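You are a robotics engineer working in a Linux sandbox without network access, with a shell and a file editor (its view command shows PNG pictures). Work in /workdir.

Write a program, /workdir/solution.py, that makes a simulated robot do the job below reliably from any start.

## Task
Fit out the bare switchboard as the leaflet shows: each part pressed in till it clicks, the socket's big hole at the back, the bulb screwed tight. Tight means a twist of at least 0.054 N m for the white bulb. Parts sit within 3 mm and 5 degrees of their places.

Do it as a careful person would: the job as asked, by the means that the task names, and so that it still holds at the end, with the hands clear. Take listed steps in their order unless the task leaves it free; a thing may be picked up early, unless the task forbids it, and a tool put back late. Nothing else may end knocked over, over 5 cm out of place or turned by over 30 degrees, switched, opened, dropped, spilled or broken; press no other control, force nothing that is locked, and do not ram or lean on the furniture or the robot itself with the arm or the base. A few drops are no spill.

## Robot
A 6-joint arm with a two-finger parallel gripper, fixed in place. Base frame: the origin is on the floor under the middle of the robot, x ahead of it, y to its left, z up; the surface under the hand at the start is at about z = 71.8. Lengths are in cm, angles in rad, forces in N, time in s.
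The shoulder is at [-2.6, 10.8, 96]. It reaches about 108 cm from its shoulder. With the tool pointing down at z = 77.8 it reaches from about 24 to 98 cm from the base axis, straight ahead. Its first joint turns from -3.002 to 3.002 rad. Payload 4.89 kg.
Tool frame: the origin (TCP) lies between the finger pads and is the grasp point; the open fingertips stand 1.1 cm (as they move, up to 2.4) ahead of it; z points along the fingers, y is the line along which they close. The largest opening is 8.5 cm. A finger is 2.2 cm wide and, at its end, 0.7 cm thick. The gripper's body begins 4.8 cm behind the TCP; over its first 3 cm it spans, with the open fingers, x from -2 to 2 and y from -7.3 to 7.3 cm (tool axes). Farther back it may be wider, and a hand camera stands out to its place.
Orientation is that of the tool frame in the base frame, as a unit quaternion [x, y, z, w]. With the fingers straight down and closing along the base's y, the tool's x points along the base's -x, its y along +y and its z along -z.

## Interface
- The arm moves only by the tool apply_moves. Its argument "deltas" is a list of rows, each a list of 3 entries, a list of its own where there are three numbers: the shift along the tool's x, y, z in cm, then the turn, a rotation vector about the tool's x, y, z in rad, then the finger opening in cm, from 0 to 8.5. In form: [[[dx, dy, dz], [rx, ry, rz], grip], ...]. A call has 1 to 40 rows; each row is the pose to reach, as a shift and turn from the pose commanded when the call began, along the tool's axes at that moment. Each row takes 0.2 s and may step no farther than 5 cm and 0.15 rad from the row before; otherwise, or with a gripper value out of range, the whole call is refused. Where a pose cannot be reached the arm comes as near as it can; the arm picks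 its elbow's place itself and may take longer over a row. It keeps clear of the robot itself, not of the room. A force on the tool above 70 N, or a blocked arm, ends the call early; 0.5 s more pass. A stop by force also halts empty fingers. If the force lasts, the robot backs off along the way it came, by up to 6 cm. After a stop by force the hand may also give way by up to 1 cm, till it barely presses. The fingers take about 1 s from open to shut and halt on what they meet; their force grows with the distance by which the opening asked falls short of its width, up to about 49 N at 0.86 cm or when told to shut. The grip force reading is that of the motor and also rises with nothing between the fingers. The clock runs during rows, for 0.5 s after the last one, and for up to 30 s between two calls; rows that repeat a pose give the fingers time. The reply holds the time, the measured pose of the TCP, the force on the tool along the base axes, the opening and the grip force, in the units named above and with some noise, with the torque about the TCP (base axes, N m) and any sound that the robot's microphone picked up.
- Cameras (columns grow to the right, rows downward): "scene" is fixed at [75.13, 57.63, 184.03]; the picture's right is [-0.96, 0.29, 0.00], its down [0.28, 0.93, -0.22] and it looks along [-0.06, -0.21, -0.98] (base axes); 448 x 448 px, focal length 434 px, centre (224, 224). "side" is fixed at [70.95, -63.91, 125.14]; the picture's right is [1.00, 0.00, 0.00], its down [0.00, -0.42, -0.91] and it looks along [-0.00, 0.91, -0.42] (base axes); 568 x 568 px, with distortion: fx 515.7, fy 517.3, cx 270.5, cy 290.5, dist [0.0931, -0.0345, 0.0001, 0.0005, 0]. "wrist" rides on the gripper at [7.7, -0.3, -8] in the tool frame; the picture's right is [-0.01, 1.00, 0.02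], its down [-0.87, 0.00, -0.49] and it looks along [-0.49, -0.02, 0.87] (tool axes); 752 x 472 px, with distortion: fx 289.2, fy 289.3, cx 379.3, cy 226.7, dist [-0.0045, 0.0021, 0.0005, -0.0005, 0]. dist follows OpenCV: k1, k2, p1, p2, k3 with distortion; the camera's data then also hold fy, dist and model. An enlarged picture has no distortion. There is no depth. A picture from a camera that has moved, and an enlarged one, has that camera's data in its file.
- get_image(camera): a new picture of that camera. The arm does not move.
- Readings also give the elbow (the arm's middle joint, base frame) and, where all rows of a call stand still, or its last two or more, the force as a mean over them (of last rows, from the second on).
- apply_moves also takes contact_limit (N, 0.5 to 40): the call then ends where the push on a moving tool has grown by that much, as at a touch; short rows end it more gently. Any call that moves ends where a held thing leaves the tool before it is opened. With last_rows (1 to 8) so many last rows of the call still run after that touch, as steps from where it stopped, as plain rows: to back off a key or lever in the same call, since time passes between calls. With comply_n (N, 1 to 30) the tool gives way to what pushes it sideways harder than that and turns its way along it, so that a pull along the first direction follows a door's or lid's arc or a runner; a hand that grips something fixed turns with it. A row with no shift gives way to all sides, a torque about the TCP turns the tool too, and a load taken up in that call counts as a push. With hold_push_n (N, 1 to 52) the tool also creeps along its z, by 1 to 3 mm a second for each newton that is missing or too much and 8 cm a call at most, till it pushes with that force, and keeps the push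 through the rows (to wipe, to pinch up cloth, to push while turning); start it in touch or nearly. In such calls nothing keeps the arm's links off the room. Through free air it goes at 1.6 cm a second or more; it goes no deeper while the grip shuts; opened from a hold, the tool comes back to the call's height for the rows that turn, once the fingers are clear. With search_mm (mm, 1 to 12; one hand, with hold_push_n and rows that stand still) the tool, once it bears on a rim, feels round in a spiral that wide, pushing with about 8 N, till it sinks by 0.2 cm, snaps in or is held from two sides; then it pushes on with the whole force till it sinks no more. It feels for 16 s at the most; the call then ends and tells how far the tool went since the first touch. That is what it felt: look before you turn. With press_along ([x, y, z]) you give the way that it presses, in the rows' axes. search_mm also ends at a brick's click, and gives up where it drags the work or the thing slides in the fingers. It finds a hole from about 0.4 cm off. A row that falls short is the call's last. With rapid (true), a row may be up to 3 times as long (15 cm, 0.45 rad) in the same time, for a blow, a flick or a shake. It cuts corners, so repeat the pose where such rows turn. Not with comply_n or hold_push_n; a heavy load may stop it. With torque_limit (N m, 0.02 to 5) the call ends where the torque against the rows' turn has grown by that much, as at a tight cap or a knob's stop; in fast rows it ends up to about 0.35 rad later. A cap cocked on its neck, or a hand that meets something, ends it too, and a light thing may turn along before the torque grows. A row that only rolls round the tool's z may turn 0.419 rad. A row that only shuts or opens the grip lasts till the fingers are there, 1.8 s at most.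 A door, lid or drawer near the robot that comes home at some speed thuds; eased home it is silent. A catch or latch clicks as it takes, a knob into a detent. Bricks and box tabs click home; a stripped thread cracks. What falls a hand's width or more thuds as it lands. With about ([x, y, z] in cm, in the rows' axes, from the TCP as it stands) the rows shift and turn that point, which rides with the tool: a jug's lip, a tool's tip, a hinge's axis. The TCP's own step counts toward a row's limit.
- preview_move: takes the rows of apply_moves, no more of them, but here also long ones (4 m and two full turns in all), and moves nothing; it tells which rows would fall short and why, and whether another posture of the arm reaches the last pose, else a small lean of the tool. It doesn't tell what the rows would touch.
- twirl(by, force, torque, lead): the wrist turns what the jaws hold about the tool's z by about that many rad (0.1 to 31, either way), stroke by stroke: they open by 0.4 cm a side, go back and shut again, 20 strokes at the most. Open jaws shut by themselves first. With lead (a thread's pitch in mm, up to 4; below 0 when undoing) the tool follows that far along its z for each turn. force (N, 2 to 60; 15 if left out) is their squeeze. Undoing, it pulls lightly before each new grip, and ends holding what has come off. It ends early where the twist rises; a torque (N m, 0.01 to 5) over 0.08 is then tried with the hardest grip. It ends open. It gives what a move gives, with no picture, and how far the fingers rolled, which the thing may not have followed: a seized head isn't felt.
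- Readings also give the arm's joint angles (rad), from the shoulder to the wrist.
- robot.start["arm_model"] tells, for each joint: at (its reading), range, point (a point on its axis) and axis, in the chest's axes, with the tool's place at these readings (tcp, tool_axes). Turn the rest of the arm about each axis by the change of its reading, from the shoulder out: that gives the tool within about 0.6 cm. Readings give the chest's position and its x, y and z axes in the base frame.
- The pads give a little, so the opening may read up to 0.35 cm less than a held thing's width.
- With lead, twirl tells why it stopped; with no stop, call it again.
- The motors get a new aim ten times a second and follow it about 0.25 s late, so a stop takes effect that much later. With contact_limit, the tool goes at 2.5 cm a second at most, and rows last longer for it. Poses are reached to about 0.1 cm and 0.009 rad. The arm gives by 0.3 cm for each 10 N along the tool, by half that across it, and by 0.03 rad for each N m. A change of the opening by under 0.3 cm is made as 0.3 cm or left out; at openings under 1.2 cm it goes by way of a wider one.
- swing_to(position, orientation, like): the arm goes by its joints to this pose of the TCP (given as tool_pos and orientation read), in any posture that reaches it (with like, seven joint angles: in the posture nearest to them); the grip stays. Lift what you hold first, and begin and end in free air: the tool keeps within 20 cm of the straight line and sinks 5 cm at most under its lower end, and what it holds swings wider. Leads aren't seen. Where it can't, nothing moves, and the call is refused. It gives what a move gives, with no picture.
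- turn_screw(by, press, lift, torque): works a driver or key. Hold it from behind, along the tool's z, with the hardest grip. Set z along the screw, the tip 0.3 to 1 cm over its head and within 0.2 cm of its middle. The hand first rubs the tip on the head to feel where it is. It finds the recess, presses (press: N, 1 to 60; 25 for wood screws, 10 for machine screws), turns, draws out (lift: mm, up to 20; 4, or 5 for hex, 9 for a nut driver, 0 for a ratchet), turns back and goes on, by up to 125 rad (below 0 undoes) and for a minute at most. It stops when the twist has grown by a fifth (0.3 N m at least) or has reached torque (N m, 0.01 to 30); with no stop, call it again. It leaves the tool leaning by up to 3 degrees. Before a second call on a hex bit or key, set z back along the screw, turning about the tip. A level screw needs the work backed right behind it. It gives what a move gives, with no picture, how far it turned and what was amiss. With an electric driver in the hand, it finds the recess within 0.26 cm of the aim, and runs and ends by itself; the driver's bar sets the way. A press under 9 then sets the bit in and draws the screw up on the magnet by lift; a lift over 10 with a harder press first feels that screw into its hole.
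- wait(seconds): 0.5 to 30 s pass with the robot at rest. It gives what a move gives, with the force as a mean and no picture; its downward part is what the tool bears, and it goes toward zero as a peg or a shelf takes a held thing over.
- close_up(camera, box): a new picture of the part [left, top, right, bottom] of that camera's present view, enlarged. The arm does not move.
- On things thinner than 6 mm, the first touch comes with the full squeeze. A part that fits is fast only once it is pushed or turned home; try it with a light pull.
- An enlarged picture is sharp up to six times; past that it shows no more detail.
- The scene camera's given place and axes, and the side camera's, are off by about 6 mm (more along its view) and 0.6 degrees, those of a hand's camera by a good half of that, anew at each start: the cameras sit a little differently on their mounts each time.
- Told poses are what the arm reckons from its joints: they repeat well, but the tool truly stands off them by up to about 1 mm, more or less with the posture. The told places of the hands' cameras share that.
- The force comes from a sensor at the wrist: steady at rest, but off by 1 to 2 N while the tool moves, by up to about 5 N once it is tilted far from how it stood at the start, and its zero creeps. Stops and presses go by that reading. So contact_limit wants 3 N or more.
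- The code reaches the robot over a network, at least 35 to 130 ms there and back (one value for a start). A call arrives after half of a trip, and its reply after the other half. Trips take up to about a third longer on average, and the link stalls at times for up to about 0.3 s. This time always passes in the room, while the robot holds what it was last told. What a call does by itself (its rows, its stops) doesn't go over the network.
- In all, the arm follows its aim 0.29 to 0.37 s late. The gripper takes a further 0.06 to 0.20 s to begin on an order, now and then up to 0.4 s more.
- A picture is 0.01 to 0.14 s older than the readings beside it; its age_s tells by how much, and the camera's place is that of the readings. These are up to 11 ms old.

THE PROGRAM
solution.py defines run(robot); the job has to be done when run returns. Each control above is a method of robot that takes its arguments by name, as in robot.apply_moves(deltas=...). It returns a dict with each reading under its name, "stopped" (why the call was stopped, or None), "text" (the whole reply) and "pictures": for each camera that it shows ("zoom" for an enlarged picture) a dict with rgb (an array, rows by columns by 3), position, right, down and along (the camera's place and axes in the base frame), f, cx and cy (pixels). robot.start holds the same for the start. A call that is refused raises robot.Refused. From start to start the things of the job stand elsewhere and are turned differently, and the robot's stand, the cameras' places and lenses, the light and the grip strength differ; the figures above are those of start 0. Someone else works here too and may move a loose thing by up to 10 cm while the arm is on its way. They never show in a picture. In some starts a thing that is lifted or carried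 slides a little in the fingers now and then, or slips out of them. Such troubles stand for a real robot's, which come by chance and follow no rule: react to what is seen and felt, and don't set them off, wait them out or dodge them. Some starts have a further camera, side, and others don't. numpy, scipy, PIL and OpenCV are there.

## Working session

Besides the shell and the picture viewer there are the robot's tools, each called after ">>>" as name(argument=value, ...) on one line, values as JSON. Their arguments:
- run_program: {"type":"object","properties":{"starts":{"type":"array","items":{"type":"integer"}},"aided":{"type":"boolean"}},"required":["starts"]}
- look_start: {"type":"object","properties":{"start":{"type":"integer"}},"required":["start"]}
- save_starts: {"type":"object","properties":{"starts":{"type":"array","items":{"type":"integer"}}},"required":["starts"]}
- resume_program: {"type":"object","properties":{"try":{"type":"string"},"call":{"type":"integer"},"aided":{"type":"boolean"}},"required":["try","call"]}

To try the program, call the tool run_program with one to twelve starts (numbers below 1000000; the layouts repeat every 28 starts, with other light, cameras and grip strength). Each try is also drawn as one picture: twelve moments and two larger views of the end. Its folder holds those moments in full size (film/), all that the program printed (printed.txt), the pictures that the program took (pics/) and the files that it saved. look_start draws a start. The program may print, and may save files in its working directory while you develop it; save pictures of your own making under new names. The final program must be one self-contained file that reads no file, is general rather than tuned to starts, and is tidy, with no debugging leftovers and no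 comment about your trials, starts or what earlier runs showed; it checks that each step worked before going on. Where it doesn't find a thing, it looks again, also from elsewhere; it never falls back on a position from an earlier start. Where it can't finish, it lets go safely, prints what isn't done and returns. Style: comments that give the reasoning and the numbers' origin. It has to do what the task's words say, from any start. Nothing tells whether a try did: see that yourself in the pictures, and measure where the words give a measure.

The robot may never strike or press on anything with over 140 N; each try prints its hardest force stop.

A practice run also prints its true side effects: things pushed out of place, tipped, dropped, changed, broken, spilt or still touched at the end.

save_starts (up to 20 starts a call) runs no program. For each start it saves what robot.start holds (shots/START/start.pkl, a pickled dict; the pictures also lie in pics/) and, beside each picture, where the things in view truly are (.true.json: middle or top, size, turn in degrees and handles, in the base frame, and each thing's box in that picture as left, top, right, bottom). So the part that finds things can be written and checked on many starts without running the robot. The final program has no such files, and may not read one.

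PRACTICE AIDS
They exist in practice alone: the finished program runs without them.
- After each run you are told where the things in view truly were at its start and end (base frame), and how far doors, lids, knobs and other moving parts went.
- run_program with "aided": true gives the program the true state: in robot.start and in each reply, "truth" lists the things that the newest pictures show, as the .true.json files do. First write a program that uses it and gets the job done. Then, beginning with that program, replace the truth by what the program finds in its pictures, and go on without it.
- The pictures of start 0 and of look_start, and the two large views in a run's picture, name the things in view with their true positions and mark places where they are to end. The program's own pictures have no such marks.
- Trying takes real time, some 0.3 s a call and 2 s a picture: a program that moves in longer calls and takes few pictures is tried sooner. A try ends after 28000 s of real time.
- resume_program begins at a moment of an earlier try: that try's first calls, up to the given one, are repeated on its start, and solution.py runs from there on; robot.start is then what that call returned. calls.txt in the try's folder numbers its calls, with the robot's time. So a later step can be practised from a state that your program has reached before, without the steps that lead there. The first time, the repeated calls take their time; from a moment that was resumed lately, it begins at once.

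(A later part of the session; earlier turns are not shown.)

```bash
cd /workdir && cat src/00_head.py src/01_note.py src/10_shape.py src/20_parts.py
```

```text
"""Fit out the switchboard as its leaflet shows.

Lengths are in cm, angles in rad, forces in N. A pose is a 4 x 4 matrix in the base frame.
"""
import collections
import functools
import itertools

import cv2
import numpy as np
from scipy.optimize import least_squares
from scipy.spatial import ConvexHull
from scipy.spatial.transform import Rotation

# ------------------------------------------------------------------ geometry

X, Y, Z = np.eye(3)
DOWN = np.diag([-1.0, 1.0, -1.0])  # fingers down, closing along y, camera toward the robot
norm = np.linalg.norm


def unit(v):
    return v / np.maximum(norm(v, axis=-1, keepdims=True), 1e-9)


def turn(vector):
    return cv2.Rodrigues(np.asarray(vector, float))[0]


def turn_vector(matrix):
    return Rotation.from_matrix(matrix[:3, :3]).as_rotvec()


def turn_onto(a, b):
    """The least turn that takes the unit vector a to b."""
    axis = np.cross(a, b)
    angle = np.arctan2(norm(axis), np.dot(a, b))
    if norm(axis) < 1e-6:
        axis = np.cross(a, Y if abs(a[1]) < 0.9 else X)
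    return turn(unit(axis) * angle)


def pose(rotation=np.eye(3), place=(0, 0, 0)):
    result = np.eye(4)
    result[:3, :3], result[:3, 3] = rotation, place
    return result


def inverse(T):
    return pose(T[:3, :3].T, -T[:3, :3].T @ T[:3, 3])


def apply(T, points):
    return np.asarray(points, float) @ T[:3, :3].T + T[:3, 3]


def shifted(T, by):
    return pose(T[:3, :3], T[:3, 3] + by)


def turned(T, vector, about):
    R = turn(vector)
    return pose(R, about - R @ about) @ T


def heading(v):
    return np.arctan2(v[1], v[0])


def tilt(T):
    return np.arccos(np.clip(T[2, 2], -1, 1))


def levelled(T, z=None):
    return pose(turn(Z * heading(T[:, 0])), (T[0, 3], T[1, 3], T[2, 3] if z is None else z))


def wrap(angle):
    return (angle + np.pi) % (2 * np.pi) - np.pi


def grid(*axes):
    return np.array(list(itertools.product(*axes)), float)


import time, pickle, traceback, base64  # DEV
np.set_printoptions(precision=2, suppress=True, linewidth=200)  # DEV
RESUME = None  # DEV


class Tap:  # DEV
    n, job, snaps, log = 0, None, {}, []

    def __init__(s, r): s.r = r; s.start = r.start; s.Refused = r.Refused

    def __getattr__(s, name):
        def f(**k):
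            Tap.n += 1
            o = getattr(s.r, name)(**k)
            j = Tap.job
            if o.get("stopped") and "touch" not in o["stopped"][:60] and name != "twirl": note("    stop:", o["stopped"][:110])
            if j:
                P = lambda p: p and (p.name, p.pose.copy())
                Tap.snaps[Tap.n] = dict({a: b for a, b in j.__dict__.items() if a not in ("arm", "eyes")}, clutter=list(j.clutter), loose=[P(p) for p in j.loose],
                                        fitted=[P(p) for p in j.fitted], held=P(j.held), mount=j.eyes.mount, bracket=j.eyes.bracket, opening=j.arm.opening,
                                        reply={a: b for a, b in o.items() if a != "pictures"}, call=(name, k), width=j.arm.width)
            return o
        return f


def note(*items):  # DEV
    Tap.log.append(f"{Tap.n} " + " ".join(str(round(float(i), 2) if isinstance(i, (float, np.floating)) else i) for i in items))


def print(*items, _print=print, **k):  # DEV
    note("!!", *items); _print(*items, **k)


def restore(j, d):  # DEV
    for a, b in d.items():
        if a not in ("mount", "bracket", "opening", "reply", "call", "width"): setattr(j, a, b)
    P = lambda p: p and Part(p[0], j.scale, p[1])
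    j.loose, j.fitted, j.held = [P(p) for p in j.loose], [P(p) for p in j.fitted], P(j.held)
    j.eyes.mount, j.arm.opening = d["mount"], d["opening"]


# ------------------------------------------------------------------ shapes

HUES = ("white", "bright", "dark", "orange", "red", "blue", "brass", "steel", "wood")


def circle(radius, z, x=0.0, y=0.0, n=24):
    a = np.arange(n) * 2 * np.pi / n
    return np.column_stack([x + radius * np.cos(a), y + radius * np.sin(a), np.full(n, z)])


def oblong(width, length, z, x=0.0, y=0.0):
    return np.array([[x + i * width / 2, y + j * length / 2, z] for i, j in ((-1, -1), (1, -1), (1, 1), (-1, 1))])


def box(width, length, z0, z1, x=0.0, y=0.0):
    return np.vstack([oblong(width, length, z, x, y) for z in (z0, z1)])


def rod(radius, z0, z1, x=0.0, y=0.0, n=24):
    return np.vstack([circle(radius, z, x, y, n) for z in (z0, z1)])


def rounded(core, radius):
    """The corners of a solid that is the core grown by a radius."""
    ways = unit(np.array([w for w in grid(*[(-1, 0, 1)] * 3) if w.any()]))
    return (core[:, None] + radius * ways).reshape(-1, 3)


def along_edge(a, b, spacing):
    """An edge cut into pieces (middle, direction, length)."""
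    n = max(1, round(norm(b - a) / spacing))
    return [(a + (b - a) * (i + 0.5) / n, unit(b - a), norm(b - a) / n) for i in range(n)]


def along_outline(outline, spacing):
    return [piece for a, b in zip(outline, np.roll(outline, -1, 0)) for piece in along_edge(a, b, spacing)]


class Shape:
    """A thing made of convex solids (colour, corners) and of flat marks on them (colour, outline)."""

    def __init__(self, solids, marks=(), scale=1.0, spacing=0.3):
        self.colours = [colour for colour, _ in solids]
        self.solids = [corners * scale for _, corners in solids]
        self.marks = [(colour, outline * scale) for colour, outline in marks]
        self.corners = np.vstack(self.solids)
        self.middle = (self.corners.min(0) + self.corners.max(0)) / 2
        self.radius = norm(self.corners - self.middle, axis=1).max()
        planes, edges, patches = [], [], []
        for index, (colour, corners) in enumerate(zip(self.colours, self.solids)):
            hull = ConvexHull(corners)
            normals = hull.equations[:, :3]
            planes.append(np.unique(hull.equations.round(6), axis=0))
            for face, (vertices, neighbours) in enumerate(zip(hull.simplices, hull.neighbors)):
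                for k, other in enumerate(neighbours):
                    bend = normals[face] @ normals[other]
                    if other > face and bend < 0.9999:
                        # A bend of under 53 degrees is a facet of something round: it shows only as outline.
                        edges += [(*piece, normals[face], normals[other], bend < 0.6, False, index, colour)
                                  for piece in along_edge(*corners[np.delete(vertices, k)], spacing)]
            patches += [(point, normal, index, HUES.index(colour)) for point, normal in self._scatter(hull, 2 * spacing)]
        for colour, outline in self.marks:
            normal = unit(np.cross(outline[1] - outline[0], outline[2] - outline[1]))
            edges += [(*piece, normal, np.cross(piece[1], normal), True, True, -1, colour)
                      for piece in along_outline(outline, spacing)]
        self.planes = np.vstack(planes)
        self.first_plane = np.cumsum([0] + [len(p) for p in planes[:-1]])
        (self.point, self.tangent, self.length, self.face_a, self.face_b, self.sharp, self.is_mark, self.owner,
         self.edge_colour) = map(np.array, zip(*edges))
        self.patch, self.patch_normal, self.patch_owner, self.patch_hue = map(np.array, zip(*patches))

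    @staticmethod
    def _scatter(hull, spacing):
        """Points spread evenly over a hull's faces (by an additive sequence), with their normals."""
        a, b, c = hull.points[hull.simplices].transpose(1, 0, 2)
        area = np.cumsum(norm(np.cross(b - a, c - a), axis=1)) / 2
        i = np.arange(max(4, int(area[-1] / spacing ** 2))) + 0.5
        face = np.searchsorted(area, i / len(i) * area[-1])
        u, v = np.sqrt(i * 0.7548777 % 1)[:, None], (i * 0.5698403 % 1)[:, None]
        return zip((1 - u) * a[face] + u * (1 - v) * b[face] + u * v * c[face], hull.equations[face, :3])

    def distance(self, points):
        """How far points (in the shape's frame) lie outside it, at least; below 0 inside."""
        heights = points @ self.planes[:, :3].T + self.planes[:, 3]
        return np.maximum.reduceat(heights, self.first_plane, axis=1).min(1)

    def hides(self, points, eye, owner=None):
        """Whether a solid, other than a point's own, lies between that point and the eye."""
        height = points @ self.planes[:, :3].T + self.planes[:, 3] + 0.004
        rise = (eye - points) @ self.planes[:, :3].T
        cut = -height / np.where(abs(rise) < 1e-9, 1e-9, rise)
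        enter = np.maximum.reduceat(np.where(rise < -1e-9, cut, 0), self.first_plane, axis=1)
        leave = np.minimum.reduceat(np.where(rise < -1e-9, 1, cut), self.first_plane, axis=1)
        crossed = np.minimum(leave, 1) > np.maximum(enter, 0)
        if owner is not None:
            crossed &= owner[:, None] != np.arange(len(self.solids))
        return crossed.any(1)

    def edges_seen(self, eye):
        """The edge pieces that show from the eye, and for each whether it bounds its solid or mark."""
        sight = eye - self.point
        a, b = (sight * self.face_a).sum(1) > 0, (sight * self.face_b).sum(1) > 0
        index = np.flatnonzero(np.where(self.is_mark, a, (a != b) | (a & self.sharp)))
        index = index[~self.hides(self.point[index], eye, self.owner[index])]
        return index, np.where(self.is_mark, self.edge_colour != "crease", a != b)[index]

    def patches_seen(self, eye):
        index = np.flatnonzero((unit(eye - self.patch) * self.patch_normal).sum(1) > 0.3)
        return index[~self.hides(self.patch[index], eye, self.patch_owner[index])]


# ------------------------------------------------------------------ the parts
# All sizes were measured by fitting these models to close pictures. They hold for a board 26 cm long;
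# the whole kit comes larger or smaller by one factor, which is measured on the board at the start.
# A part's frame has its origin in the middle of its foot and z up. The board's frame has its origin in
# the middle of its top, x to the right and y to the back, as in the leaflet's view from above.


def switch_solids(width, rocker_colour):
    return [("dark", box(width - 0.43, 4.17, 0, 1.4)), ("white", box(width, 4.6, 1.4, 2.2)),
            (rocker_colour, rounded(box(width - 1.32, 2.68, 2.2, 2.71), 0.15))]


def adaptor_body():
    corners = [(side * x, y) for side in (1, -1) for x, y in ((0.55, 1.39), (1.11, -1.09))]
    return np.vstack([rod(r, z0, z1, x, y, 16) for x, y in corners for r, z0, z1 in ((0.71, 1.53, 3.46), (0.61, 1.41, 3.58))])


def bulb_glass():
    rings = [circle(2.26 * np.cos(a), 4.99 + 2.26 * np.sin(a), n=16) for a in np.radians(range(-20, 90, 20))]
    return np.vstack([circle(1.2, 1.78, n=16)] + rings)


PINS = ((0, 1.28, 0.36), (0.95, -0.94, 0.26), (-0.95, -0.94, 0.26))  # x, y, radius; the big one is at the back


def grip(axis, width, z0, z1, length=0.0, y=0.0):
    """Two faces to grip: the closing axis (None: any way across a round part), their distance, middle and size."""
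    return axis, width, np.array([0, y, (z0 + z1) / 2]), np.array([length, z1 - z0])


# folds: in how many turns about z the part looks the same (0: round). depth: how far it sinks into its seat.
# press: (closing axis, opening, z) at which the fingertips bear evenly on its top, clear of rockers and shafts.
# blob: the colours that give it away. rests: its axes that usually point up. twins: turns that hardly show.
KINDS = {
    "bulb holder": dict(
        solids=[("dark", rod(1.9, 0, 1.4)), ("white", rod(2.51, 1.4, 2.2)), ("brass", rod(1.56, 2.5, 4.1))],
        marks=[("bore", circle(1.12, 4.1))],
        grips=[grip(None, 3.1, 2.5, 4.1), grip(None, 5.0, 1.4, 2.2)],
        folds=0, depth=1.4, press=(None, 1.9, 4.1), blob=["bright"], rests=[Z]),
    "socket": dict(
        solids=[("dark", box(4.57, 4.57, 0, 1.4)), ("white", box(5, 5, 1.4, 3))],
        marks=[("hole", circle(r + 0.02, 3, x, y, 12)) for x, y, r in PINS],
        grips=[grip(X, 5.0, 1.4, 3.0, 5.0), grip(Y, 5.0, 1.4, 3.0, 5.0)],
        folds=1, depth=1.4, press=(None, 0, 3.0), blob=["bright"], rests=[Z], twins=(90, 180, 270)),
    "fuse base": dict(
        solids=[("white", box(2.58, 4.78, 0, 1.4)), ("white", box(3, 5.2, 1.4, 2.6))],
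        marks=[("hole", oblong(1.05, 0.35, 2.6, 0, y)) for y in (1.4, -1.4)],
        grips=[grip(X, 3.0, 1.4, 2.6, 5.2), grip(Y, 5.2, 1.4, 2.6, 3.0)],
        folds=2, depth=1.4, press=(None, 0, 2.6), blob=["bright"], rests=[Z]),
    "pilot lamp": dict(
        solids=[("dark", np.vstack([circle(0.7, 0), rod(0.8, 0.1, 1.4)])),
                ("orange", np.vstack([rod(1.05, 1.4, 2.5), circle(0.7, 2.9)]))],
        marks=[("crease", circle(0.7, 2.9))],
        grips=[grip(None, 2.1, 1.4, 2.5), grip(Z, 2.9, 0.95, 1.95, 1.0)],
        folds=0, depth=1.4, press=(None, 0, 2.9), blob=["orange"], rests=[Z, X, -Z]),
    "white switch": dict(
        solids=switch_solids(2.6, "white"), marks=[],
        grips=[grip(X, 2.6, 1.4, 2.2, 4.6), grip(Y, 4.6, 1.4, 2.2, 2.6)],
        folds=2, depth=1.4, press=(Y, 3.3, 2.2), blob=["bright"], rests=[Z]),
    "regulator": dict(
        solids=[("dark", box(4.17, 4.17, 0, 1.4)), ("white", box(4.6, 4.6, 1.4, 2.35)),
                ("steel", np.vstack([rod(0.3, 2.35, 3.2, n=12), circle(0.2, 3.35, n=12)]))],
        marks=[("hole", circle(0.1, 2.37, x, y, 8)) for x, y, _ in circle(1.86, 0, n=8)],
        grips=[grip(X, 4.6, 1.4, 2.35, 4.6), grip(Y, 4.6, 1.4, 2.35, 4.6)],
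        folds=4, depth=1.4, press=(None, 1.4, 2.35), blob=["bright"], rests=[Z]),
    "red switch": dict(
        solids=switch_solids(3.0, "red"), marks=[],
        grips=[grip(X, 3.0, 1.4, 2.2, 4.6), grip(Y, 4.6, 1.4, 2.2, 3.0)],
        folds=2, depth=1.4, press=(Y, 3.3, 2.2), blob=["red", "bright"], rests=[Z]),
    "fuse carrier": dict(
        solids=[("white", box(2.39, 4.79, 1, 1.75)), ("white", rounded(box(0.87, 3.5, 1.75, 2.94), 0.25))]
        + [("brass", box(0.97, 0.28, 0, 1, 0, y)) for y in (1.4, -1.4)], marks=[],
        grips=[grip(X, 1.4, 1.75, 3.0, 3.5), grip(Y, 4.8, 1.0, 1.75, 2.4), grip(Y, 4.0, 1.75, 3.0, 0.9)],
        folds=2, depth=1.0, press=(None, 0, 3.2), blob=["bright"], rests=[Z, X - 0.36 * Z]),
    "knob": dict(
        solids=[("dark", np.vstack([rod(1.4, 0, 1.03), circle(1.32, 1.75), circle(1.2, 1.9)]))],
        marks=[("hole", circle(0.33, 0, n=12)[::-1])],
        grips=[grip(None, 2.78, 0.0, 1.5)],
        folds=0, depth=0.95, press=(None, 0, 1.9), blob=["dark"], rests=[Z, -Z]),
    "adaptor": dict(
        solids=[("blue", adaptor_body())] + [("brass", rod(r, 0, 1.41, x, y, 12)) for x, y, r in PINS], marks=[],
        grips=[grip(Y, 3.9, 1.5, 3.45, 1.1, 0.15), grip(X, 3.64, 1.5, 3.45, 0, -1.09)],
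        folds=1, depth=1.4, press=(None, 0, 3.58), blob=["blue"], rests=[Z, X, -X, Y], twins=(80, 120, 180, 240, 280)),
    "bulb": dict(
        solids=[("steel", np.vstack([circle(0.88, 0), rod(1.09, 0.2, 1.78)])), ("white", bulb_glass())], marks=[],
        grips=[grip(None, 4.45, 4.95, 5.05)],
        folds=0, depth=1.6, press=None, blob=["bright"], rests=[Z, X + 0.25 * Z]),
}
TUMBLED = {0: [X, -Z], 1: [X, -X, Y, -Y, -Z], 2: [X, Y, -Z], 4: [X, -Z]}  # other rests, by the number of folds
SURE, LIKELY = 0.74, 0.57  # likeness of a part that is beyond doubt, and the least that counts

# The leaflet's steps 2 to 7 in their order: the part, and where its foot ends in the board's frame.
STEPS = [("bulb holder", (-8.5, 3.4, -1.4)), ("socket", (8.5, 3.4, -1.4)),
         ("fuse base", (-2, 3.4, -1.4)), ("pilot lamp", (2.6, 3.4, -1.4)),
         ("white switch", (-10, -4, -1.4)), ("white switch", (-5.2, -4, -1.4)),
         ("regulator", (1.5, -4, -1.4)), ("red switch", (8.5, -4, -1.4)),
         ("fuse carrier", (-2, 3.4, 0.2)), ("knob", (1.5, -4, 1.0)),
         ("adaptor", (8.5, 3.4, 0.2)), ("bulb", (-8.5, 3.4, 1.1))]
GOES_ON = {"fuse carrier": "fuse base", "knob": "regulator", "adaptor": "socket", "bulb": "bulb holder"}

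ROUGH_TABLE = 71.8  # as the task tells it, good to about 1 cm; only the first search starts from it
SIZES = (0.94, 1.0, 1.06)  # the kit's sizes that this search tries
BOARD_HEIGHT = 4.0
BOARD_SOLIDS = [("wood", box(26, 16, -3.6, 0))]  # it stands on feet
BOARD_HOLES = [circle(1.93, 0, -8.5, 3.4), oblong(4.64, 4.64, 0, 8.5, 3.4), oblong(2.64, 4.84, 0, -2, 3.4),
               circle(0.82, 0, 2.6, 3.4), oblong(2.24, 4.24, 0, -10, -4), oblong(2.24, 4.24, 0, -5.2, -4),
               oblong(4.24, 4.24, 0, 1.5, -4), oblong(2.64, 4.24, 0, 8.5, -4)]
BOARD_MARKS = [("hole", hole) for hole in BOARD_HOLES] + [
    ("screw", circle(0.317, 0, x, y, 8)) for x, y, _ in oblong(24.4, 14.4, 0)]

# The wooden tray that the parts come on, with a raised rack along its back; its origin is on the table.
TRAY_TOP = 0.85
TRAY_SOLIDS = [("wood", box(31, 22, 0, TRAY_TOP)), ("wood", box(22, 7, TRAY_TOP, 1.75, 3.7, 7))]
RACK_HOLES = np.array([[x, 7, 0] for x in (-4.3, 3.8, 11.4)])
TRAY_OUTLINES = [oblong(31, 22, 0), oblong(22, 7, 0, 3.7, 7)]

# The leaflet is a card that leans back over a foot plate; its origin is the middle of its lower edge.
LEAFLET_CARD = np.array([[x, y + back, z] for x in (-20, 20) for y, z in ((0, 0), (12.8, 27.2)) for back in (0, 0.15)])
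LEAFLET_BULK = np.vstack([LEAFLET_CARD * [1.02, 1, 1.01] - 0.4 * Y, oblong(40, 13, 0, 0, 6.5), oblong(26, 18.4, 0, 0, 9.2)])
LEAFLET_FOOT = box(40, 18.4, 0, 0.3, 0, 9.2)

# ------------------------------------------------------------------ the hand's shape

PAD_WIDTH, PAD_THICKNESS, PAD_LENGTH = 2.2, 0.75, 3.75
WIDE_OPEN = 8.5


def tip_reach(opening):
    """How far the fingertips stand ahead of the TCP: each pad swings on a link 5.75 cm long."""
    return np.sqrt(5.75 ** 2 - (opening / 2 - 0.57) ** 2) - 3.32


def hand_boxes(opening):
    """Boxes (low corner, high corner) round the hand in the tool frame, read off side views of it.
    The first four are the fingers."""
    y, tip = opening / 2, tip_reach(opening)
    paired = [(1.1, y, y + PAD_THICKNESS, tip - PAD_LENGTH, tip), (0.75, y + 0.7, y + 1.4, tip - 4.3, tip - 0.55),
              (1.45, y + 0.1, y + 1.8, tip - 5.3, tip - 3.7), (1.95, y, y + 3.4, -6, tip - 4.3),
              (1.95, 0, 7.3, -10, -4.8), (1.3, y + 1.5, min(7.5, y + 4.8), -5, tip - 5.5)]
    boxes = [[(-x, *ends[:1], z0), (x, *ends[1:], z1)] for x, y0, y1, z0, z1 in paired for ends in ((y0, y1), (-y1, -y0))]
    return np.array(boxes + [[(-3.9, -3.9, -29), (3.9, 3.9, -10)], [(-5.5, -1.5, -12.2), (-3, 1.5, -8.1)],
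                             [(3, -2.1, -12.8), (10.2, 2.1, -7.4)]])


@functools.lru_cache(None)
def hand_points(opening):
    """Points all over the fingers, and points all over the rest of the hand."""
    def skin(low, high, spacing):
        points = grid(*[np.linspace(a, b, int((b - a) / spacing) + 2) for a, b in zip(low, high)])
        return points[((points == low) | (points == high)).any(1)]
    boxes = hand_boxes(opening)
    return np.vstack([skin(*b, 0.4) for b in boxes[:4]]), np.vstack([skin(*b, 1.3) for b in boxes[4:]])
```

```bash
cd /workdir && cat src/30_vision.py
```

```text
# ------------------------------------------------------------------ pictures and fitting


def camera_pose(picture):
    axes = np.column_stack([picture["right"], picture["down"], picture["along"]])
    return pose(Rotation.from_matrix(axes).as_matrix(), picture["position"])


class View:
    """A picture without distortion, with its camera and with a mask of what the hand covers."""

    def __init__(self, picture, mount=np.eye(4)):
        self.rgb, self.f = np.ascontiguousarray(picture["rgb"]), picture["f"]
        self.centre = np.array([picture["cx"], picture["cy"]]) - 0.5  # pixel i spans i to i + 1
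        if "dist" in picture:
            lens = np.array([[self.f, 0, self.centre[0]], [0, picture["fy"], self.centre[1]], [0, 0, 1]])
            ideal = lens.copy()
            ideal[1, 1] = self.f
            self.rgb = cv2.undistort(self.rgb, lens, np.array(picture["dist"], float), None, ideal)
        self.size = np.array(self.rgb.shape[1::-1])
        self.told = camera_pose(picture)
        self.pose = self.told @ mount
        self.free = np.ones(self.rgb.shape[:2], np.uint8)
        self._tones, self._lines = {}, {}

    @property
    def eye(self):
        return self.pose[:3, 3]

    def project(self, points):
        local = (points - self.eye) @ self.pose[:3, :3]
        return self.centre + self.f * local[..., :2] / np.maximum(local[..., 2:], 0.5)

    def rays(self, pixels):
        flat = (np.asarray(pixels, float) - self.centre) / self.f
        return unit(np.concatenate([flat, np.ones_like(flat[..., :1])], -1)) @ self.pose[:3, :3].T

    def on_level(self, pixels, z):
        rays = self.rays(pixels)
        return self.eye + rays * (z - self.eye[2]) / rays[..., 2:]

    def density(self, point):
        """Pixels to the cm at a point."""
        return self.f / max(3.0, (point - self.eye) @ self.pose[:3, 2])

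    def cover(self, corners):
        outline = cv2.convexHull(np.clip(self.project(corners), -9000, 9000).astype(np.int32))
        cv2.fillConvexPoly(self.free, outline, 0)

    def at(self, image, pixels):
        column, row = ((pixels[..., i] + 0.5).astype(np.int32).clip(0, self.size[i] - 1) for i in (0, 1))
        return image.reshape(-1, *image.shape[2:]).take(row * self.size[0] + column, axis=0)

    def shows(self, pixels):
        return (pixels > 2).all(-1) & (pixels < self.size - 3).all(-1) & (self.at(self.free, pixels) > 0)

    def tone(self, blur=1):
        """The square root of the colours, so that edges in the dark count about as much as bright ones."""
        if blur not in self._tones:
            self._tones[blur] = cv2.GaussianBlur(np.sqrt(self.rgb.astype(np.float32) + 8), (0, 0), blur)
        return self._tones[blur]

    def colours(self):
        """For each pixel, which of the HUES it may be. The grey of the counter tells the camera's colour cast."""
        rgb = cv2.blur(self.rgb, (3, 3)).astype(np.float32) + 1
        grey = np.vstack([rgb[(rgb.min(2) > 0.65 * rgb.max(2)) & (rgb.max(2) < 245) & (rgb.min(2) > 40)], np.ones((99, 3))])
        rgb /= np.median(grey / grey.mean(1, keepdims=True), 0).astype(np.float32)
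        r, g, b = np.moveaxis(rgb, -1, 0)
        low, high = rgb.min(2), rgb.max(2)
        white = min(255, max(np.percentile(low, 99), 2.6 * np.median(low)))  # the counter has a third of its brightness
        pale, warm = low > 0.62 * high, (b < 0.65 * r) & (g > 0.55 * r)
        self.dev = rgb  # DEV
        return np.dstack([pale & (low > 0.42 * white), pale & (low > 0.64 * white), (high < 0.5 * white) & (high - low < 24),
                          (b < 0.5 * r) & (g < 0.72 * r) & (g - b > 0.13 * r) & (r - g > 52),
                          (g < 0.55 * r) & (g - b < 0.2 * r) & (r > 100), (b > 1.35 * r) & (b - r > 18),
                          warm, low > 0.5 * high, warm])

    def lines(self, spread):
        spread = round(1.25 ** round(np.log(max(spread, 1)) / np.log(1.25)), 2)
        if spread not in self._lines:
            self._lines[spread] = line_map(self.tone(), cv2.erode(self.free, np.ones((5, 5))), spread)
        return self._lines[spread]


def line_map(tone, valid, spread):
    """The edges of a picture, smeared by spread pixels, as (cos, sin) of twice their direction.
    Its product with that of a model's edge is about 1 on a like edge, and averages to 0 in clutter."""
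    dx, dy = cv2.Sobel(tone, -1, 1, 0) / 4, cv2.Sobel(tone, -1, 0, 1) / 4
    xx, yy, xy = (dx * dx).sum(2), (dy * dy).sum(2), (dx * dy).sum(2)
    thin = cv2.Canny((dx * 1000).astype(np.int16), (dy * 1000).astype(np.int16), 60, 100, L2gradient=True) > 0
    lines = np.dstack([yy - xx, -2 * xy]) * (thin * valid / (xx + yy + 0.3 ** 2))[..., None]
    lines = cv2.GaussianBlur(lines.astype(np.float32), (0, 0), spread) * np.float32(2.5 * spread)
    return lines / np.maximum(1, norm(lines, axis=2, keepdims=True))


def doubled(direction):
    x, y = np.moveaxis(unit(direction), -1, 0)
    return np.stack([x * x - y * y, 2 * x * y], -1).astype(np.float32)


class Edges:
    """Where a picture shows the edges of a shape, sought within reach (cm) of where a pose puts them."""

    def __init__(self, shape, T, view, reach, others=()):
        index, bounds = shape.edges_seen(apply(inverse(T), view.eye))
        points = apply(T, shape.point[index])
        keep = view.shows(view.project(points)) & ~hidden(points, view.eye, others)
        index, bounds, points = index[keep], bounds[keep], points[keep]
        self.local, self.length, self.colour = shape.point[index], shape.length[index], shape.edge_colour[index]
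        self.bounds, self.is_mark, self.view = bounds, shape.is_mark[index], view
        self.plane, self.strength, self.miss = np.zeros((0, 3)), np.zeros(0), np.zeros(0)
        if not len(index):
            return
        pixels = view.project(points)
        along = view.project(points + 0.01 * shape.tangent[index] @ T[:3, :3].T) - pixels
        density = view.f / np.maximum((points - view.eye) @ view.pose[:3, 2], 3)
        self.length = self.length * np.minimum(1, norm(along, axis=1) / (0.01 * density))  # as foreshortened
        along = unit(along)
        outward = view.project(points + 0.01 * (shape.face_a + shape.face_b)[index] @ T[:3, :3].T) - pixels
        outward[self.is_mark] = (view.project(points + 0.01 * shape.face_b[index] @ T[:3, :3].T) - pixels)[self.is_mark]
        across = along[:, ::-1] * [1, -1]
        across *= np.where((across * outward).sum(1) < 0, -1, 1)[:, None]

        span = np.maximum(2.5, reach * density)
        blur = 1 if np.median(span) < 18 else 2 if np.median(span) < 36 else 4
        steps = np.linspace(-1, 1, 25)
        line = (pixels[:, None] + across[:, None] * (span[:, None] * steps)[..., None])

        def tone(offset):
            where = (line + blur * offset[:, None]).astype(np.float32)
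            return cv2.remap(view.tone(blur), where[..., 0], where[..., 1], cv2.INTER_LINEAR,
                             borderMode=cv2.BORDER_REPLICATE)

        change = tone(across) - tone(-across)
        contrast = np.maximum(0, norm(change, axis=2) - 0.7 * norm(tone(along) - tone(-along), axis=2))
        # White plastic is brighter than what lies round it; dark plastic and holes are darker.
        expected = np.isin(self.colour, ("dark", "hole")).astype(int) - (self.colour == "white")
        likely = np.where((expected * bounds)[:, None] * change.sum(2) < 0, 0.25, 1) * contrast
        peak = np.zeros_like(contrast)
        peak[:, 1:-1] = (contrast[:, 1:-1] > contrast[:, :-2]) & (contrast[:, 1:-1] >= contrast[:, 2:])
        best = np.clip((peak * np.sqrt(likely) * np.exp(-steps ** 2)).argmax(1), 1, len(steps) - 2)
        rows = np.arange(len(best))
        a, b, c = (contrast[rows, best + k] for k in (-1, 0, 1))
        offset = span * (steps[best] + (steps[1] - steps[0]) * np.clip((a - c) / np.minimum(2 * (a - 2 * b + c), -1e-9), -0.5, 0.5))
        found = pixels + across * offset[:, None]
        # Each edge piece found has to lie in a plane through the eye; its normal is kept in the camera's axes.
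        self.plane = unit(np.cross(view.rays(found), view.rays(found + along))) @ view.pose[:3, :3]
        self.strength = np.clip(((peak * likely)[rows, best] - 0.08) / 0.35, 0, 1)  # grain alone gives about 0.1
        self.miss = offset / density

    def support(self, tolerance):
        """For each edge piece, from 0 to 1, how plainly the picture shows it just there."""
        return self.strength * np.exp(-0.5 * (self.miss / tolerance) ** 2)

    def errors(self, T, camera=None, scale=1.0):
        camera = self.view.pose if camera is None else camera
        return (apply(inverse(camera) @ T, self.local * scale) * self.plane).sum(1)


def hidden(points, eye, others):
    """Which points are behind one of the others, given as (shape, pose)."""
    result = np.zeros(len(points), bool)
    for shape, T in others:
        near = np.flatnonzero(norm(np.cross(unit(points - eye), apply(T, shape.middle) - eye), axis=1) < shape.radius)
        if len(near):
            result[near] |= shape.hides(apply(inverse(T), points[near]), apply(inverse(T), eye))
    return result


def fit_pose(shape, T, views, reaches, others=(), slack=(0.5, 0.5, 0.5, 2, 2, 2), axes=np.eye(3)):
    """Move a shape till its edges lie on those in the views, seeking them within ever less reach.
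    slack tells how far the pose given may be wrong: three turns and three shifts, in the axes given."""
    first = T
    frame = np.kron(np.eye(2), axes)
    prior = frame @ np.diag(1 / np.square(slack)) @ frame.T
    for reach in reaches:
        seen = [Edges(shape, T, view, reach, others) for view in views]
        planes = np.vstack([e.plane @ e.view.pose[:3, :3].T for e in seen])
        local = np.vstack([e.local for e in seen]) - shape.middle
        trust = np.concatenate([e.strength * e.length for e in seen])
        for spread in (reach / 2, reach / 4, reach / 5):
            error = np.concatenate([e.errors(T) for e in seen])
            # Stray edges count for little, and none for more than the models are worth: half a millimetre.
            weight = trust / (1 + (error / spread) ** 2) / (spread ** 2 + 0.05 ** 2)
            slope = np.hstack([np.cross(local @ T[:3, :3].T, planes), planes])
            middle = apply(T, shape.middle)
            strayed = np.r_[turn_vector(T[:3, :3] @ first[:3, :3].T), middle - apply(first, shape.middle)]
            step = -np.linalg.solve(slope.T * weight @ slope + prior, slope.T @ (weight * error) + prior @ strayed)
            T = shifted(turned(T, step[:3], middle), step[3:])
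    return T


def edge_share(shape, T, views, tolerance, others=(), least=1.0):
    """The share of a shape's edges that the views bear out, counted on at least so many cm of them."""
    seen = [Edges(shape, T, view, 2.5 * tolerance, others) for view in views]
    return sum(e.support(tolerance) @ e.length for e in seen) / max(least, sum(e.length.sum() for e in seen))
```

```bash
cd /workdir && cat src/32_find.py src/34_spot.py
```

```text
# ------------------------------------------------------------------ finding the large things

LEVEL = (0.003, 0.003, 0.2, 2, 2, 0.1)  # slack for a thing that stands flat on the table
ON_TABLE = (0.0005, 0.0005, 0.2, 2, 2, 0.01)  # the same, once the table's height has been felt
UPRIGHT = (0.0001, 0.0001, 0.3, 2, 2, 2)  # and for one that stands straight at any height


def find_outlines(view, outlines, middle, radius, scales, yaws, cell=0.35):
    """The likeliest (pose, scale) of a wooden thing's outlines, level at the height of middle and within radius
    of it. The picture is redrawn as if seen from straight above, where each turn and size is one correlation."""
    half = int((norm(outlines[0][:, :2], axis=1).max() + 1.5) * max(scales) / cell) + 2
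    steps = np.arange(-int(radius / cell) - half, int(radius / cell) + half + 1) * cell
    ground = np.dstack([*np.meshgrid(steps, steps), np.zeros((len(steps),) * 2)]) + middle
    pixels = view.project(ground).astype(np.float32)
    blur = 1 if view.density(middle) * cell < 3 else 2
    above = cv2.remap(view.tone(blur), pixels[..., 0], pixels[..., 1], cv2.INTER_LINEAR, borderMode=cv2.BORDER_REPLICATE)
    shown = cv2.erode(view.shows(pixels).astype(np.uint8), None)
    warmth = above[..., 0] / above[..., 2]  # wood is redder than the grey counter, whatever the colour cast
    wood = np.clip((warmth - np.percentile(warmth, 30)) / 0.12, 0, 1) * shown
    features = np.dstack([line_map(above, shown, 1.1), wood]).astype(np.float32)
    points, ways, _ = map(np.array, zip(*[piece for outline in outlines for piece in along_outline(outline, cell)]))
    rim, rim_ways, _ = map(np.array, zip(*along_outline(outlines[0], cell)))
    found = []
    for scale, yaw in itertools.product(scales, yaws):
        R = turn(Z * yaw)
        pattern = np.zeros((2 * half + 1, 2 * half + 1, 3), np.float32)
        for places, channels, values in ((points, slice(2), doubled(ways @ R[:2].T)),
                                         (rim + 1.2 * np.cross(Z, rim_ways), 2, 1), (rim - 1.2 * np.cross(Z, rim_ways), 2, -0.5)):
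            column, row = np.rint(places @ R[:2].T * scale / cell).astype(int).T + half
            np.add.at(pattern, (row, column, channels), values)
        _, score, _, (column, row) = cv2.minMaxLoc(cv2.matchTemplate(features, pattern, cv2.TM_CCORR))
        found.append((score, pose(R, ground[row + half, column + half]), scale))
    return [item[1:] for item in sorted(found, key=lambda item: -item[0])[:8]]


@functools.lru_cache(None)
def board_shape(scale):
    return Shape(BOARD_SOLIDS, BOARD_MARKS, scale, 0.5)


def fit_board(views, T, scale, fitted, reaches, slack=(0.004, 0.004, 0.2, 2, 2, 2)):
    """The board's (share of edges seen, pose) near a guess; fitted are the Parts on it, posed in its frame."""
    pixel, shape = 1 / views[0].density(T[:3, 3]), board_shape(scale)
    for reach in reaches:
        others = [(part.shape, T @ part.pose) for part in fitted]
        T = fit_pose(shape, T, views, [max(reach, 1.5 * pixel)], others, slack=slack)
    return edge_share(shape, T, views, max(0.08, 0.6 * pixel), others, least=25), T


def find_board(view, middle, radius, scales, fitted=()):
    """The board's (share of edges seen, pose, scale). Once its holes are filled, only the parts tell its back."""
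    fits, outlines = [], [oblong(26, 16, 0)] + BOARD_HOLES[len(fitted):]
    for guess, scale in find_outlines(view, outlines, middle, radius, scales, np.radians(range(0, 360, 4))):
        for half_turn in (0, np.pi):
            share, T = fit_board([view], guess @ pose(turn(Z * half_turn)), scale, fitted, (1, 0.6, 0.4, 0.15))
            fits.append((share + sum(part.at(T @ part.pose).likeness([view]) for part in fitted[:2]), share, T, scale))
    return max(fits, key=lambda item: item[0])[1:]


def find_tray(view, middle, radius, scale):
    """The tray's (share of edges seen, pose); middle lies on the table."""
    shape, fits = Shape(TRAY_SOLIDS, (), scale, 0.7), []
    for T, _ in find_outlines(view, TRAY_OUTLINES, middle + Z, radius, [scale], np.radians(range(0, 360, 3))):
        for half_turn in (0, np.pi):
            guess = shifted(T, -Z) @ pose(turn(Z * half_turn))
            guess = fit_pose(shape, guess, [view], (1, 0.6, 0.4, 0.3), slack=LEVEL)
            fits.append((edge_share(shape, guess, [view], 0.15, least=150), guess))
    return max(fits, key=lambda item: item[0])


def find_leaflet(views, middle, radius):
    """The leaflet's (share of edges seen, pose, scale), facing the robot; middle lies on the table."""
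    places = grid(*[np.arange(-radius, radius, 1.4)] * 2, [0]) + middle
    corners = LEAFLET_CARD[[0, 2, 6, 4]]
    points, ways, _ = map(np.array, zip(*along_outline(corners, 4)))
    inner = points + 0.12 * (corners.mean(0) - points)
    papers = [cv2.blur(((v.rgb.min(2) > 0.7 * v.rgb.max(2)) & (v.rgb.max(2) > 1.2 * np.median(v.rgb))).astype(np.float32), (7, 7))
              for v in views]
    found = []
    for scale, yaw in itertools.product((0.93, 0.97, 1.02, 1.06), heading(middle) - np.pi / 2 + np.radians(np.arange(-60, 70, 5))):
        R, score = turn(Z * yaw), 0
        for view, paper in zip(views, papers):
            rim = places[:, None] + scale * points @ R.T
            pixels = view.project(rim)
            lines = view.at(view.lines(0.7 * view.density(middle)), pixels)
            agree = (lines * doubled(view.project(rim + ways @ R.T) - pixels)).sum(2)
            pale = view.at(paper, view.project(places[:, None] + scale * inner @ R.T))
            score = score + ((agree + 0.5 * pale - 0.3) * view.shows(pixels)).mean(1)
        found.append((score.max(), pose(R, places[score.argmax()]), scale))
    fits = []
    for (_, T, rough), change in itertools.product(sorted(found, key=lambda item: -item[0])[:4], np.linspace(-0.04, 0.04, 5)):
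        scale = rough + change
        card = Shape([("white", LEAFLET_CARD)], (), scale, 1.0)
        T = fit_pose(card, T, views, (2.5, 1.5, 0.8, 0.5), slack=LEVEL)
        fits.append((edge_share(card, T, views, 0.25, least=100), T, scale))
    return max(fits, key=lambda item: item[0])


# ------------------------------------------------------------------ telling the parts


@functools.lru_cache(None)
def part_shape(name, scale, spacing=0.3):
    return Shape(KINDS[name]["solids"], KINDS[name]["marks"], scale, spacing)


class Part:
    def __init__(self, name, scale, T, score=0.0):
        self.name, self.scale, self.pose, self.score = name, scale, T, score
        self.kind, self.shape = KINDS[name], part_shape(name, scale)

    @property
    def middle(self):
        return apply(self.pose, self.shape.middle)

    def at(self, T):
        return Part(self.name, self.scale, T, self.score)

    def distance(self, points):
        return self.shape.distance(apply(inverse(self.pose), np.atleast_2d(points)))

    def likeness(self, views, others=()):
        """From 0 to 1, how well the views show the part just so, by its outlines and by its colours."""
        shape, edges, colours = self.shape, np.zeros(2), np.zeros(2)
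        for view in views:
            tolerance = max(0.07, 1.4 / view.density(self.middle))
            seen = Edges(shape, self.pose, view, 2.5 * tolerance, others)
            # Edges within one colour, and those of dark plastic in its own shadow, often don't show.
            weight = seen.length * np.where(seen.bounds, 1, 0.2) * np.where(seen.colour == "dark", 0.4, 1)
            edges += seen.support(tolerance) @ weight, weight.sum()
            index = shape.patches_seen(apply(inverse(self.pose), view.eye))
            points = apply(self.pose, shape.patch[index])
            pixels = view.project(points)
            shown = view.shows(pixels) & ~hidden(points, view.eye, others)
            near = pixels[:, None] + circle(2, 0, n=4)[:, :2]  # colours mix at borders
            right = view.at(view.colours, near).any(1)[np.arange(len(index)), shape.patch_hue[index]]
            colours += (right & shown).sum(), shown.sum()
        self.dev = (edges[0] / max(edges[1], 1e-6), colours[0] / max(colours[1], 1))  # DEV
        return edges[0] / max(edges[1], 1.2 * shape.radius * len(views)) * min(1, 1.04 * colours[0] / max(colours[1], 1)) ** 1.5

    def refit(self, views, reaches, others=(), **options):
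        part = self.at(fit_pose(self.shape, self.pose, views, reaches, others, **options))
        part.score = part.likeness(views, others)
        return part


def ranked(parts):
    return sorted(parts, key=lambda part: -part.score)


def obstacles(parts):
    return [(part.shape, part.pose) for part in parts]


class Spotter:
    """Finds the parts in a pair of views. support is the Ground that they may lie on, sockets are the places
    where they may stand sunk into it, and others are the (shape, pose) of what may hide them."""

    # Colour, size in cm and least strength of the blobs; a red switch is to be told before its white rim.
    BLOBS = (("red", 0.8, 0.2), ("orange", 0.7, 0.15), ("blue", 1, 0.3), ("bright", 1.1, 0.22), ("dark", 0.9, 0.14))

    def __init__(self, views, support, sockets, others, scale):
        self.views, self.support, self.sockets, self.others, self.scale = views, support, sockets, others, scale

    def shows(self, point, margin):
        return all(view.shows(view.project(point + circle(margin, 0, n=8))).all() for view in self.views)

    def blobs(self, middle, radius, cell=0.25):
        """(colour, place) of each blob of a part's size that both views show within radius of middle."""
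        steps = np.arange(-radius - 3, radius + 3, cell)
        places = np.dstack([*np.meshgrid(steps, steps), np.zeros((len(steps),) * 2)]) + middle
        places[..., 2] = self.support.level(places) + 1.8

        def smooth(layers, spread):
            return cv2.GaussianBlur(np.mean(layers, 0, dtype=np.float32), (0, 0), spread / cell)

        hues = np.array([view.at(view.colours, view.project(places)) for view in self.views])
        shade = [-2 * np.log(view.at(view.tone(), view.project(places)).max(2)) for view in self.views]
        shade = np.maximum(shade, min(np.percentile(shade, 25), -np.log(90)))  # white parts count as no brighter than wood
        for colour, spread, least in self.BLOBS:
            if colour == "dark":  # the knob is only a little darker than the counter round it
                strength = smooth(shade, spread) - smooth(shade, 2.5)
            else:
                strength = smooth(hues[..., HUES.index(colour)], spread)
            peaks = (strength == cv2.dilate(strength, np.ones((11, 11)))) & (strength > least)
            for place in places[peaks][np.argsort(-strength[peaks])]:
                if norm((place - middle)[:2]) < radius and self.shows(place, 1.8):
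                    yield colour, place

    def possible(self, part):
        """1 for a part that rests on its support; less if it floats or is sunk into it."""
        corners = apply(part.pose, part.shape.corners)
        levels = self.support.level(corners[:, None] + circle(0.35, 0, n=4))
        plugged = tilt(part.pose) < 0.3 and norm((self.sockets - part.pose[:3, 3])[:, :2], axis=1).min() < 0.8
        sunk = (levels.min(1) - corners[:, 2]).max() - plugged * part.kind["depth"] * self.scale
        return np.interp(sunk, (0.3, 0.7), (1, 0.6)) * np.interp((corners[:, 2] - levels.max(1)).min(), (0.3, 0.8), (1, 0.85))

    def refine(self, guesses, reaches=(0.5, 0.35, 0.25, 0.15, 0.1)):
        parts = [guess.refit(self.views, reaches, self.others) for guess in ranked(guesses)[:8]]
        for part in parts[:]:
            if 0.005 < tilt(part.pose) < 0.3 and part.score > 0.45:  # most parts stand quite straight
                straight = turned(part.pose, turn_vector(turn_onto(part.pose[:3, 2], Z)), part.middle)
                parts.append(part.at(straight).refit(self.views, (0.25, 0.15, 0.1), self.others, slack=UPRIGHT))
        for part in parts:
            part.score *= self.possible(part) * (1 if tilt(part.pose) < 0.005 else 0.95)
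        return parts

    def place(self, name, turns, middle, reach=1.8):
        """The two likeliest of these orientations, each at its best place near middle and on any level there."""
        shape = part_shape(name, self.scale, 0.55)
        levels = list(np.unique(self.support.level(middle + grid((-2, 0, 2), (-2, 0, 2), [0])).round(1)))[:4]
        if norm((self.sockets - middle)[:, :2], axis=1).min() < 3:
            levels.append(levels[-1] - KINDS[name]["depth"] * self.scale)
        shifts = grid(*[np.arange(-reach, reach + 0.01, 0.3)] * 2, np.subtract(levels, levels[0]))
        found = []
        for R in turns:
            T = pose(R, np.r_[(middle - R @ shape.middle)[:2], levels[0] - (shape.corners @ R[2]).min()])
            score = np.mean([self.rough_likeness(shape, T, shifts, view) for view in self.views], 0)
            found.append(Part(name, self.scale, shifted(T, shifts[score.argmax()]), score.max()))
        return ranked(found)[:2]

    @staticmethod
    def rough_likeness(shape, T, shifts, view):
        eye, centre = apply(inverse(T), view.eye), apply(T, shape.middle)
        moved = (view.project(centre + shifts) - view.project(centre))[:, None]
        index, bounds = shape.edges_seen(eye)
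        index = index[bounds]
        pixels = view.project(apply(T, shape.point[index]))
        ways = view.project(apply(T, shape.point[index] + shape.tangent[index] * shape.length[index, None])) - pixels
        weight = norm(ways, axis=1) / max(1, norm(ways, axis=1).sum())
        lines = view.at(view.lines(0.17 * view.density(centre)), pixels + moved)
        index = shape.patches_seen(eye)
        hues = view.at(view.colours, view.project(apply(T, shape.patch[index])) + moved)
        return (lines.reshape(len(shifts), -1) @ (doubled(ways) * weight[:, None]).ravel()
                + 0.7 * hues[:, np.arange(len(index)), shape.patch_hue[index]].sum(1) / max(1, len(index)))

    def lying(self, name, up, middle):
        folds = KINDS[name]["folds"] if abs(up[2]) == 1 else 1
        yaws = np.arange(0, 2 * np.pi / folds - 0.01, np.radians(12)) if folds else [0]
        return self.place(name, [turn(Z * yaw) @ turn_onto(unit(up), Z) for yaw in yaws], middle)

    def identify(self, names, middle):
        """The part that best explains a blob. The usual ways of lying are tried first, then leaning and tumbled ones."""
        fits = ranked(self.refine([guess for name in names for up in KINDS[name]["rests"] for guess in self.lying(name, up, middle)]))
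        if fits[0].score < SURE:
            leans = [turn(lean * way) for lean in (0.25, 0.5) for way in circle(1, 0, n=8)]
            fits = ranked(fits + self.refine([guess for fit in fits[:4] for guess in self.place(
                fit.name, [R @ fit.pose[:3, :3] for R in leans], fit.middle, 0.9)]))
        if fits[0].score < SURE:
            fits = ranked(fits + self.refine([guess for name in names for up in TUMBLED[KINDS[name]["folds"]]
                                              for guess in self.lying(name, up, middle)]))
        best = fits[0]
        twins = [best.at(best.pose @ pose(turn(Z * angle))) for angle in np.radians(best.kind.get("twins", ()))]
        return ranked([best] + self.refine(twins))[0]

    def parts(self, names, middle, radius, expected, known=(), lost=None):
        """The parts of these names within radius of middle, and the places of bright things that are none.
        Expected parts are only checked, known ones left alone.
        A lost part may show any of its sides, so it is sought in blobs of all colours."""
        found = [part for guess in expected for part in ranked(self.refine([guess], (0.3, 0.15, 0.1)))[:1] if part.score > SURE]
        self.others, strange = self.others + obstacles(found), []
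        for colour, place in self.blobs(middle, radius):
            likely = [name for name in names if colour in KINDS[name]["blob"] or name == lost]
            if any(part.distance(place + np.outer((-1, 0, 1, 3), Z)).min() < 0.3 for part in [*found, *known]):
                continue
            part = self.identify(likely, place) if likely else None
            if part and part.score > LIKELY and not any(other.distance(part.middle) < 0 for other in found):
                found.append(part)
                self.others += obstacles([part])
            elif colour != "dark":
                strange.append(place)
        return found, [place for place in strange if all(part.distance(place) > 1 for part in [*found, *known])]
```

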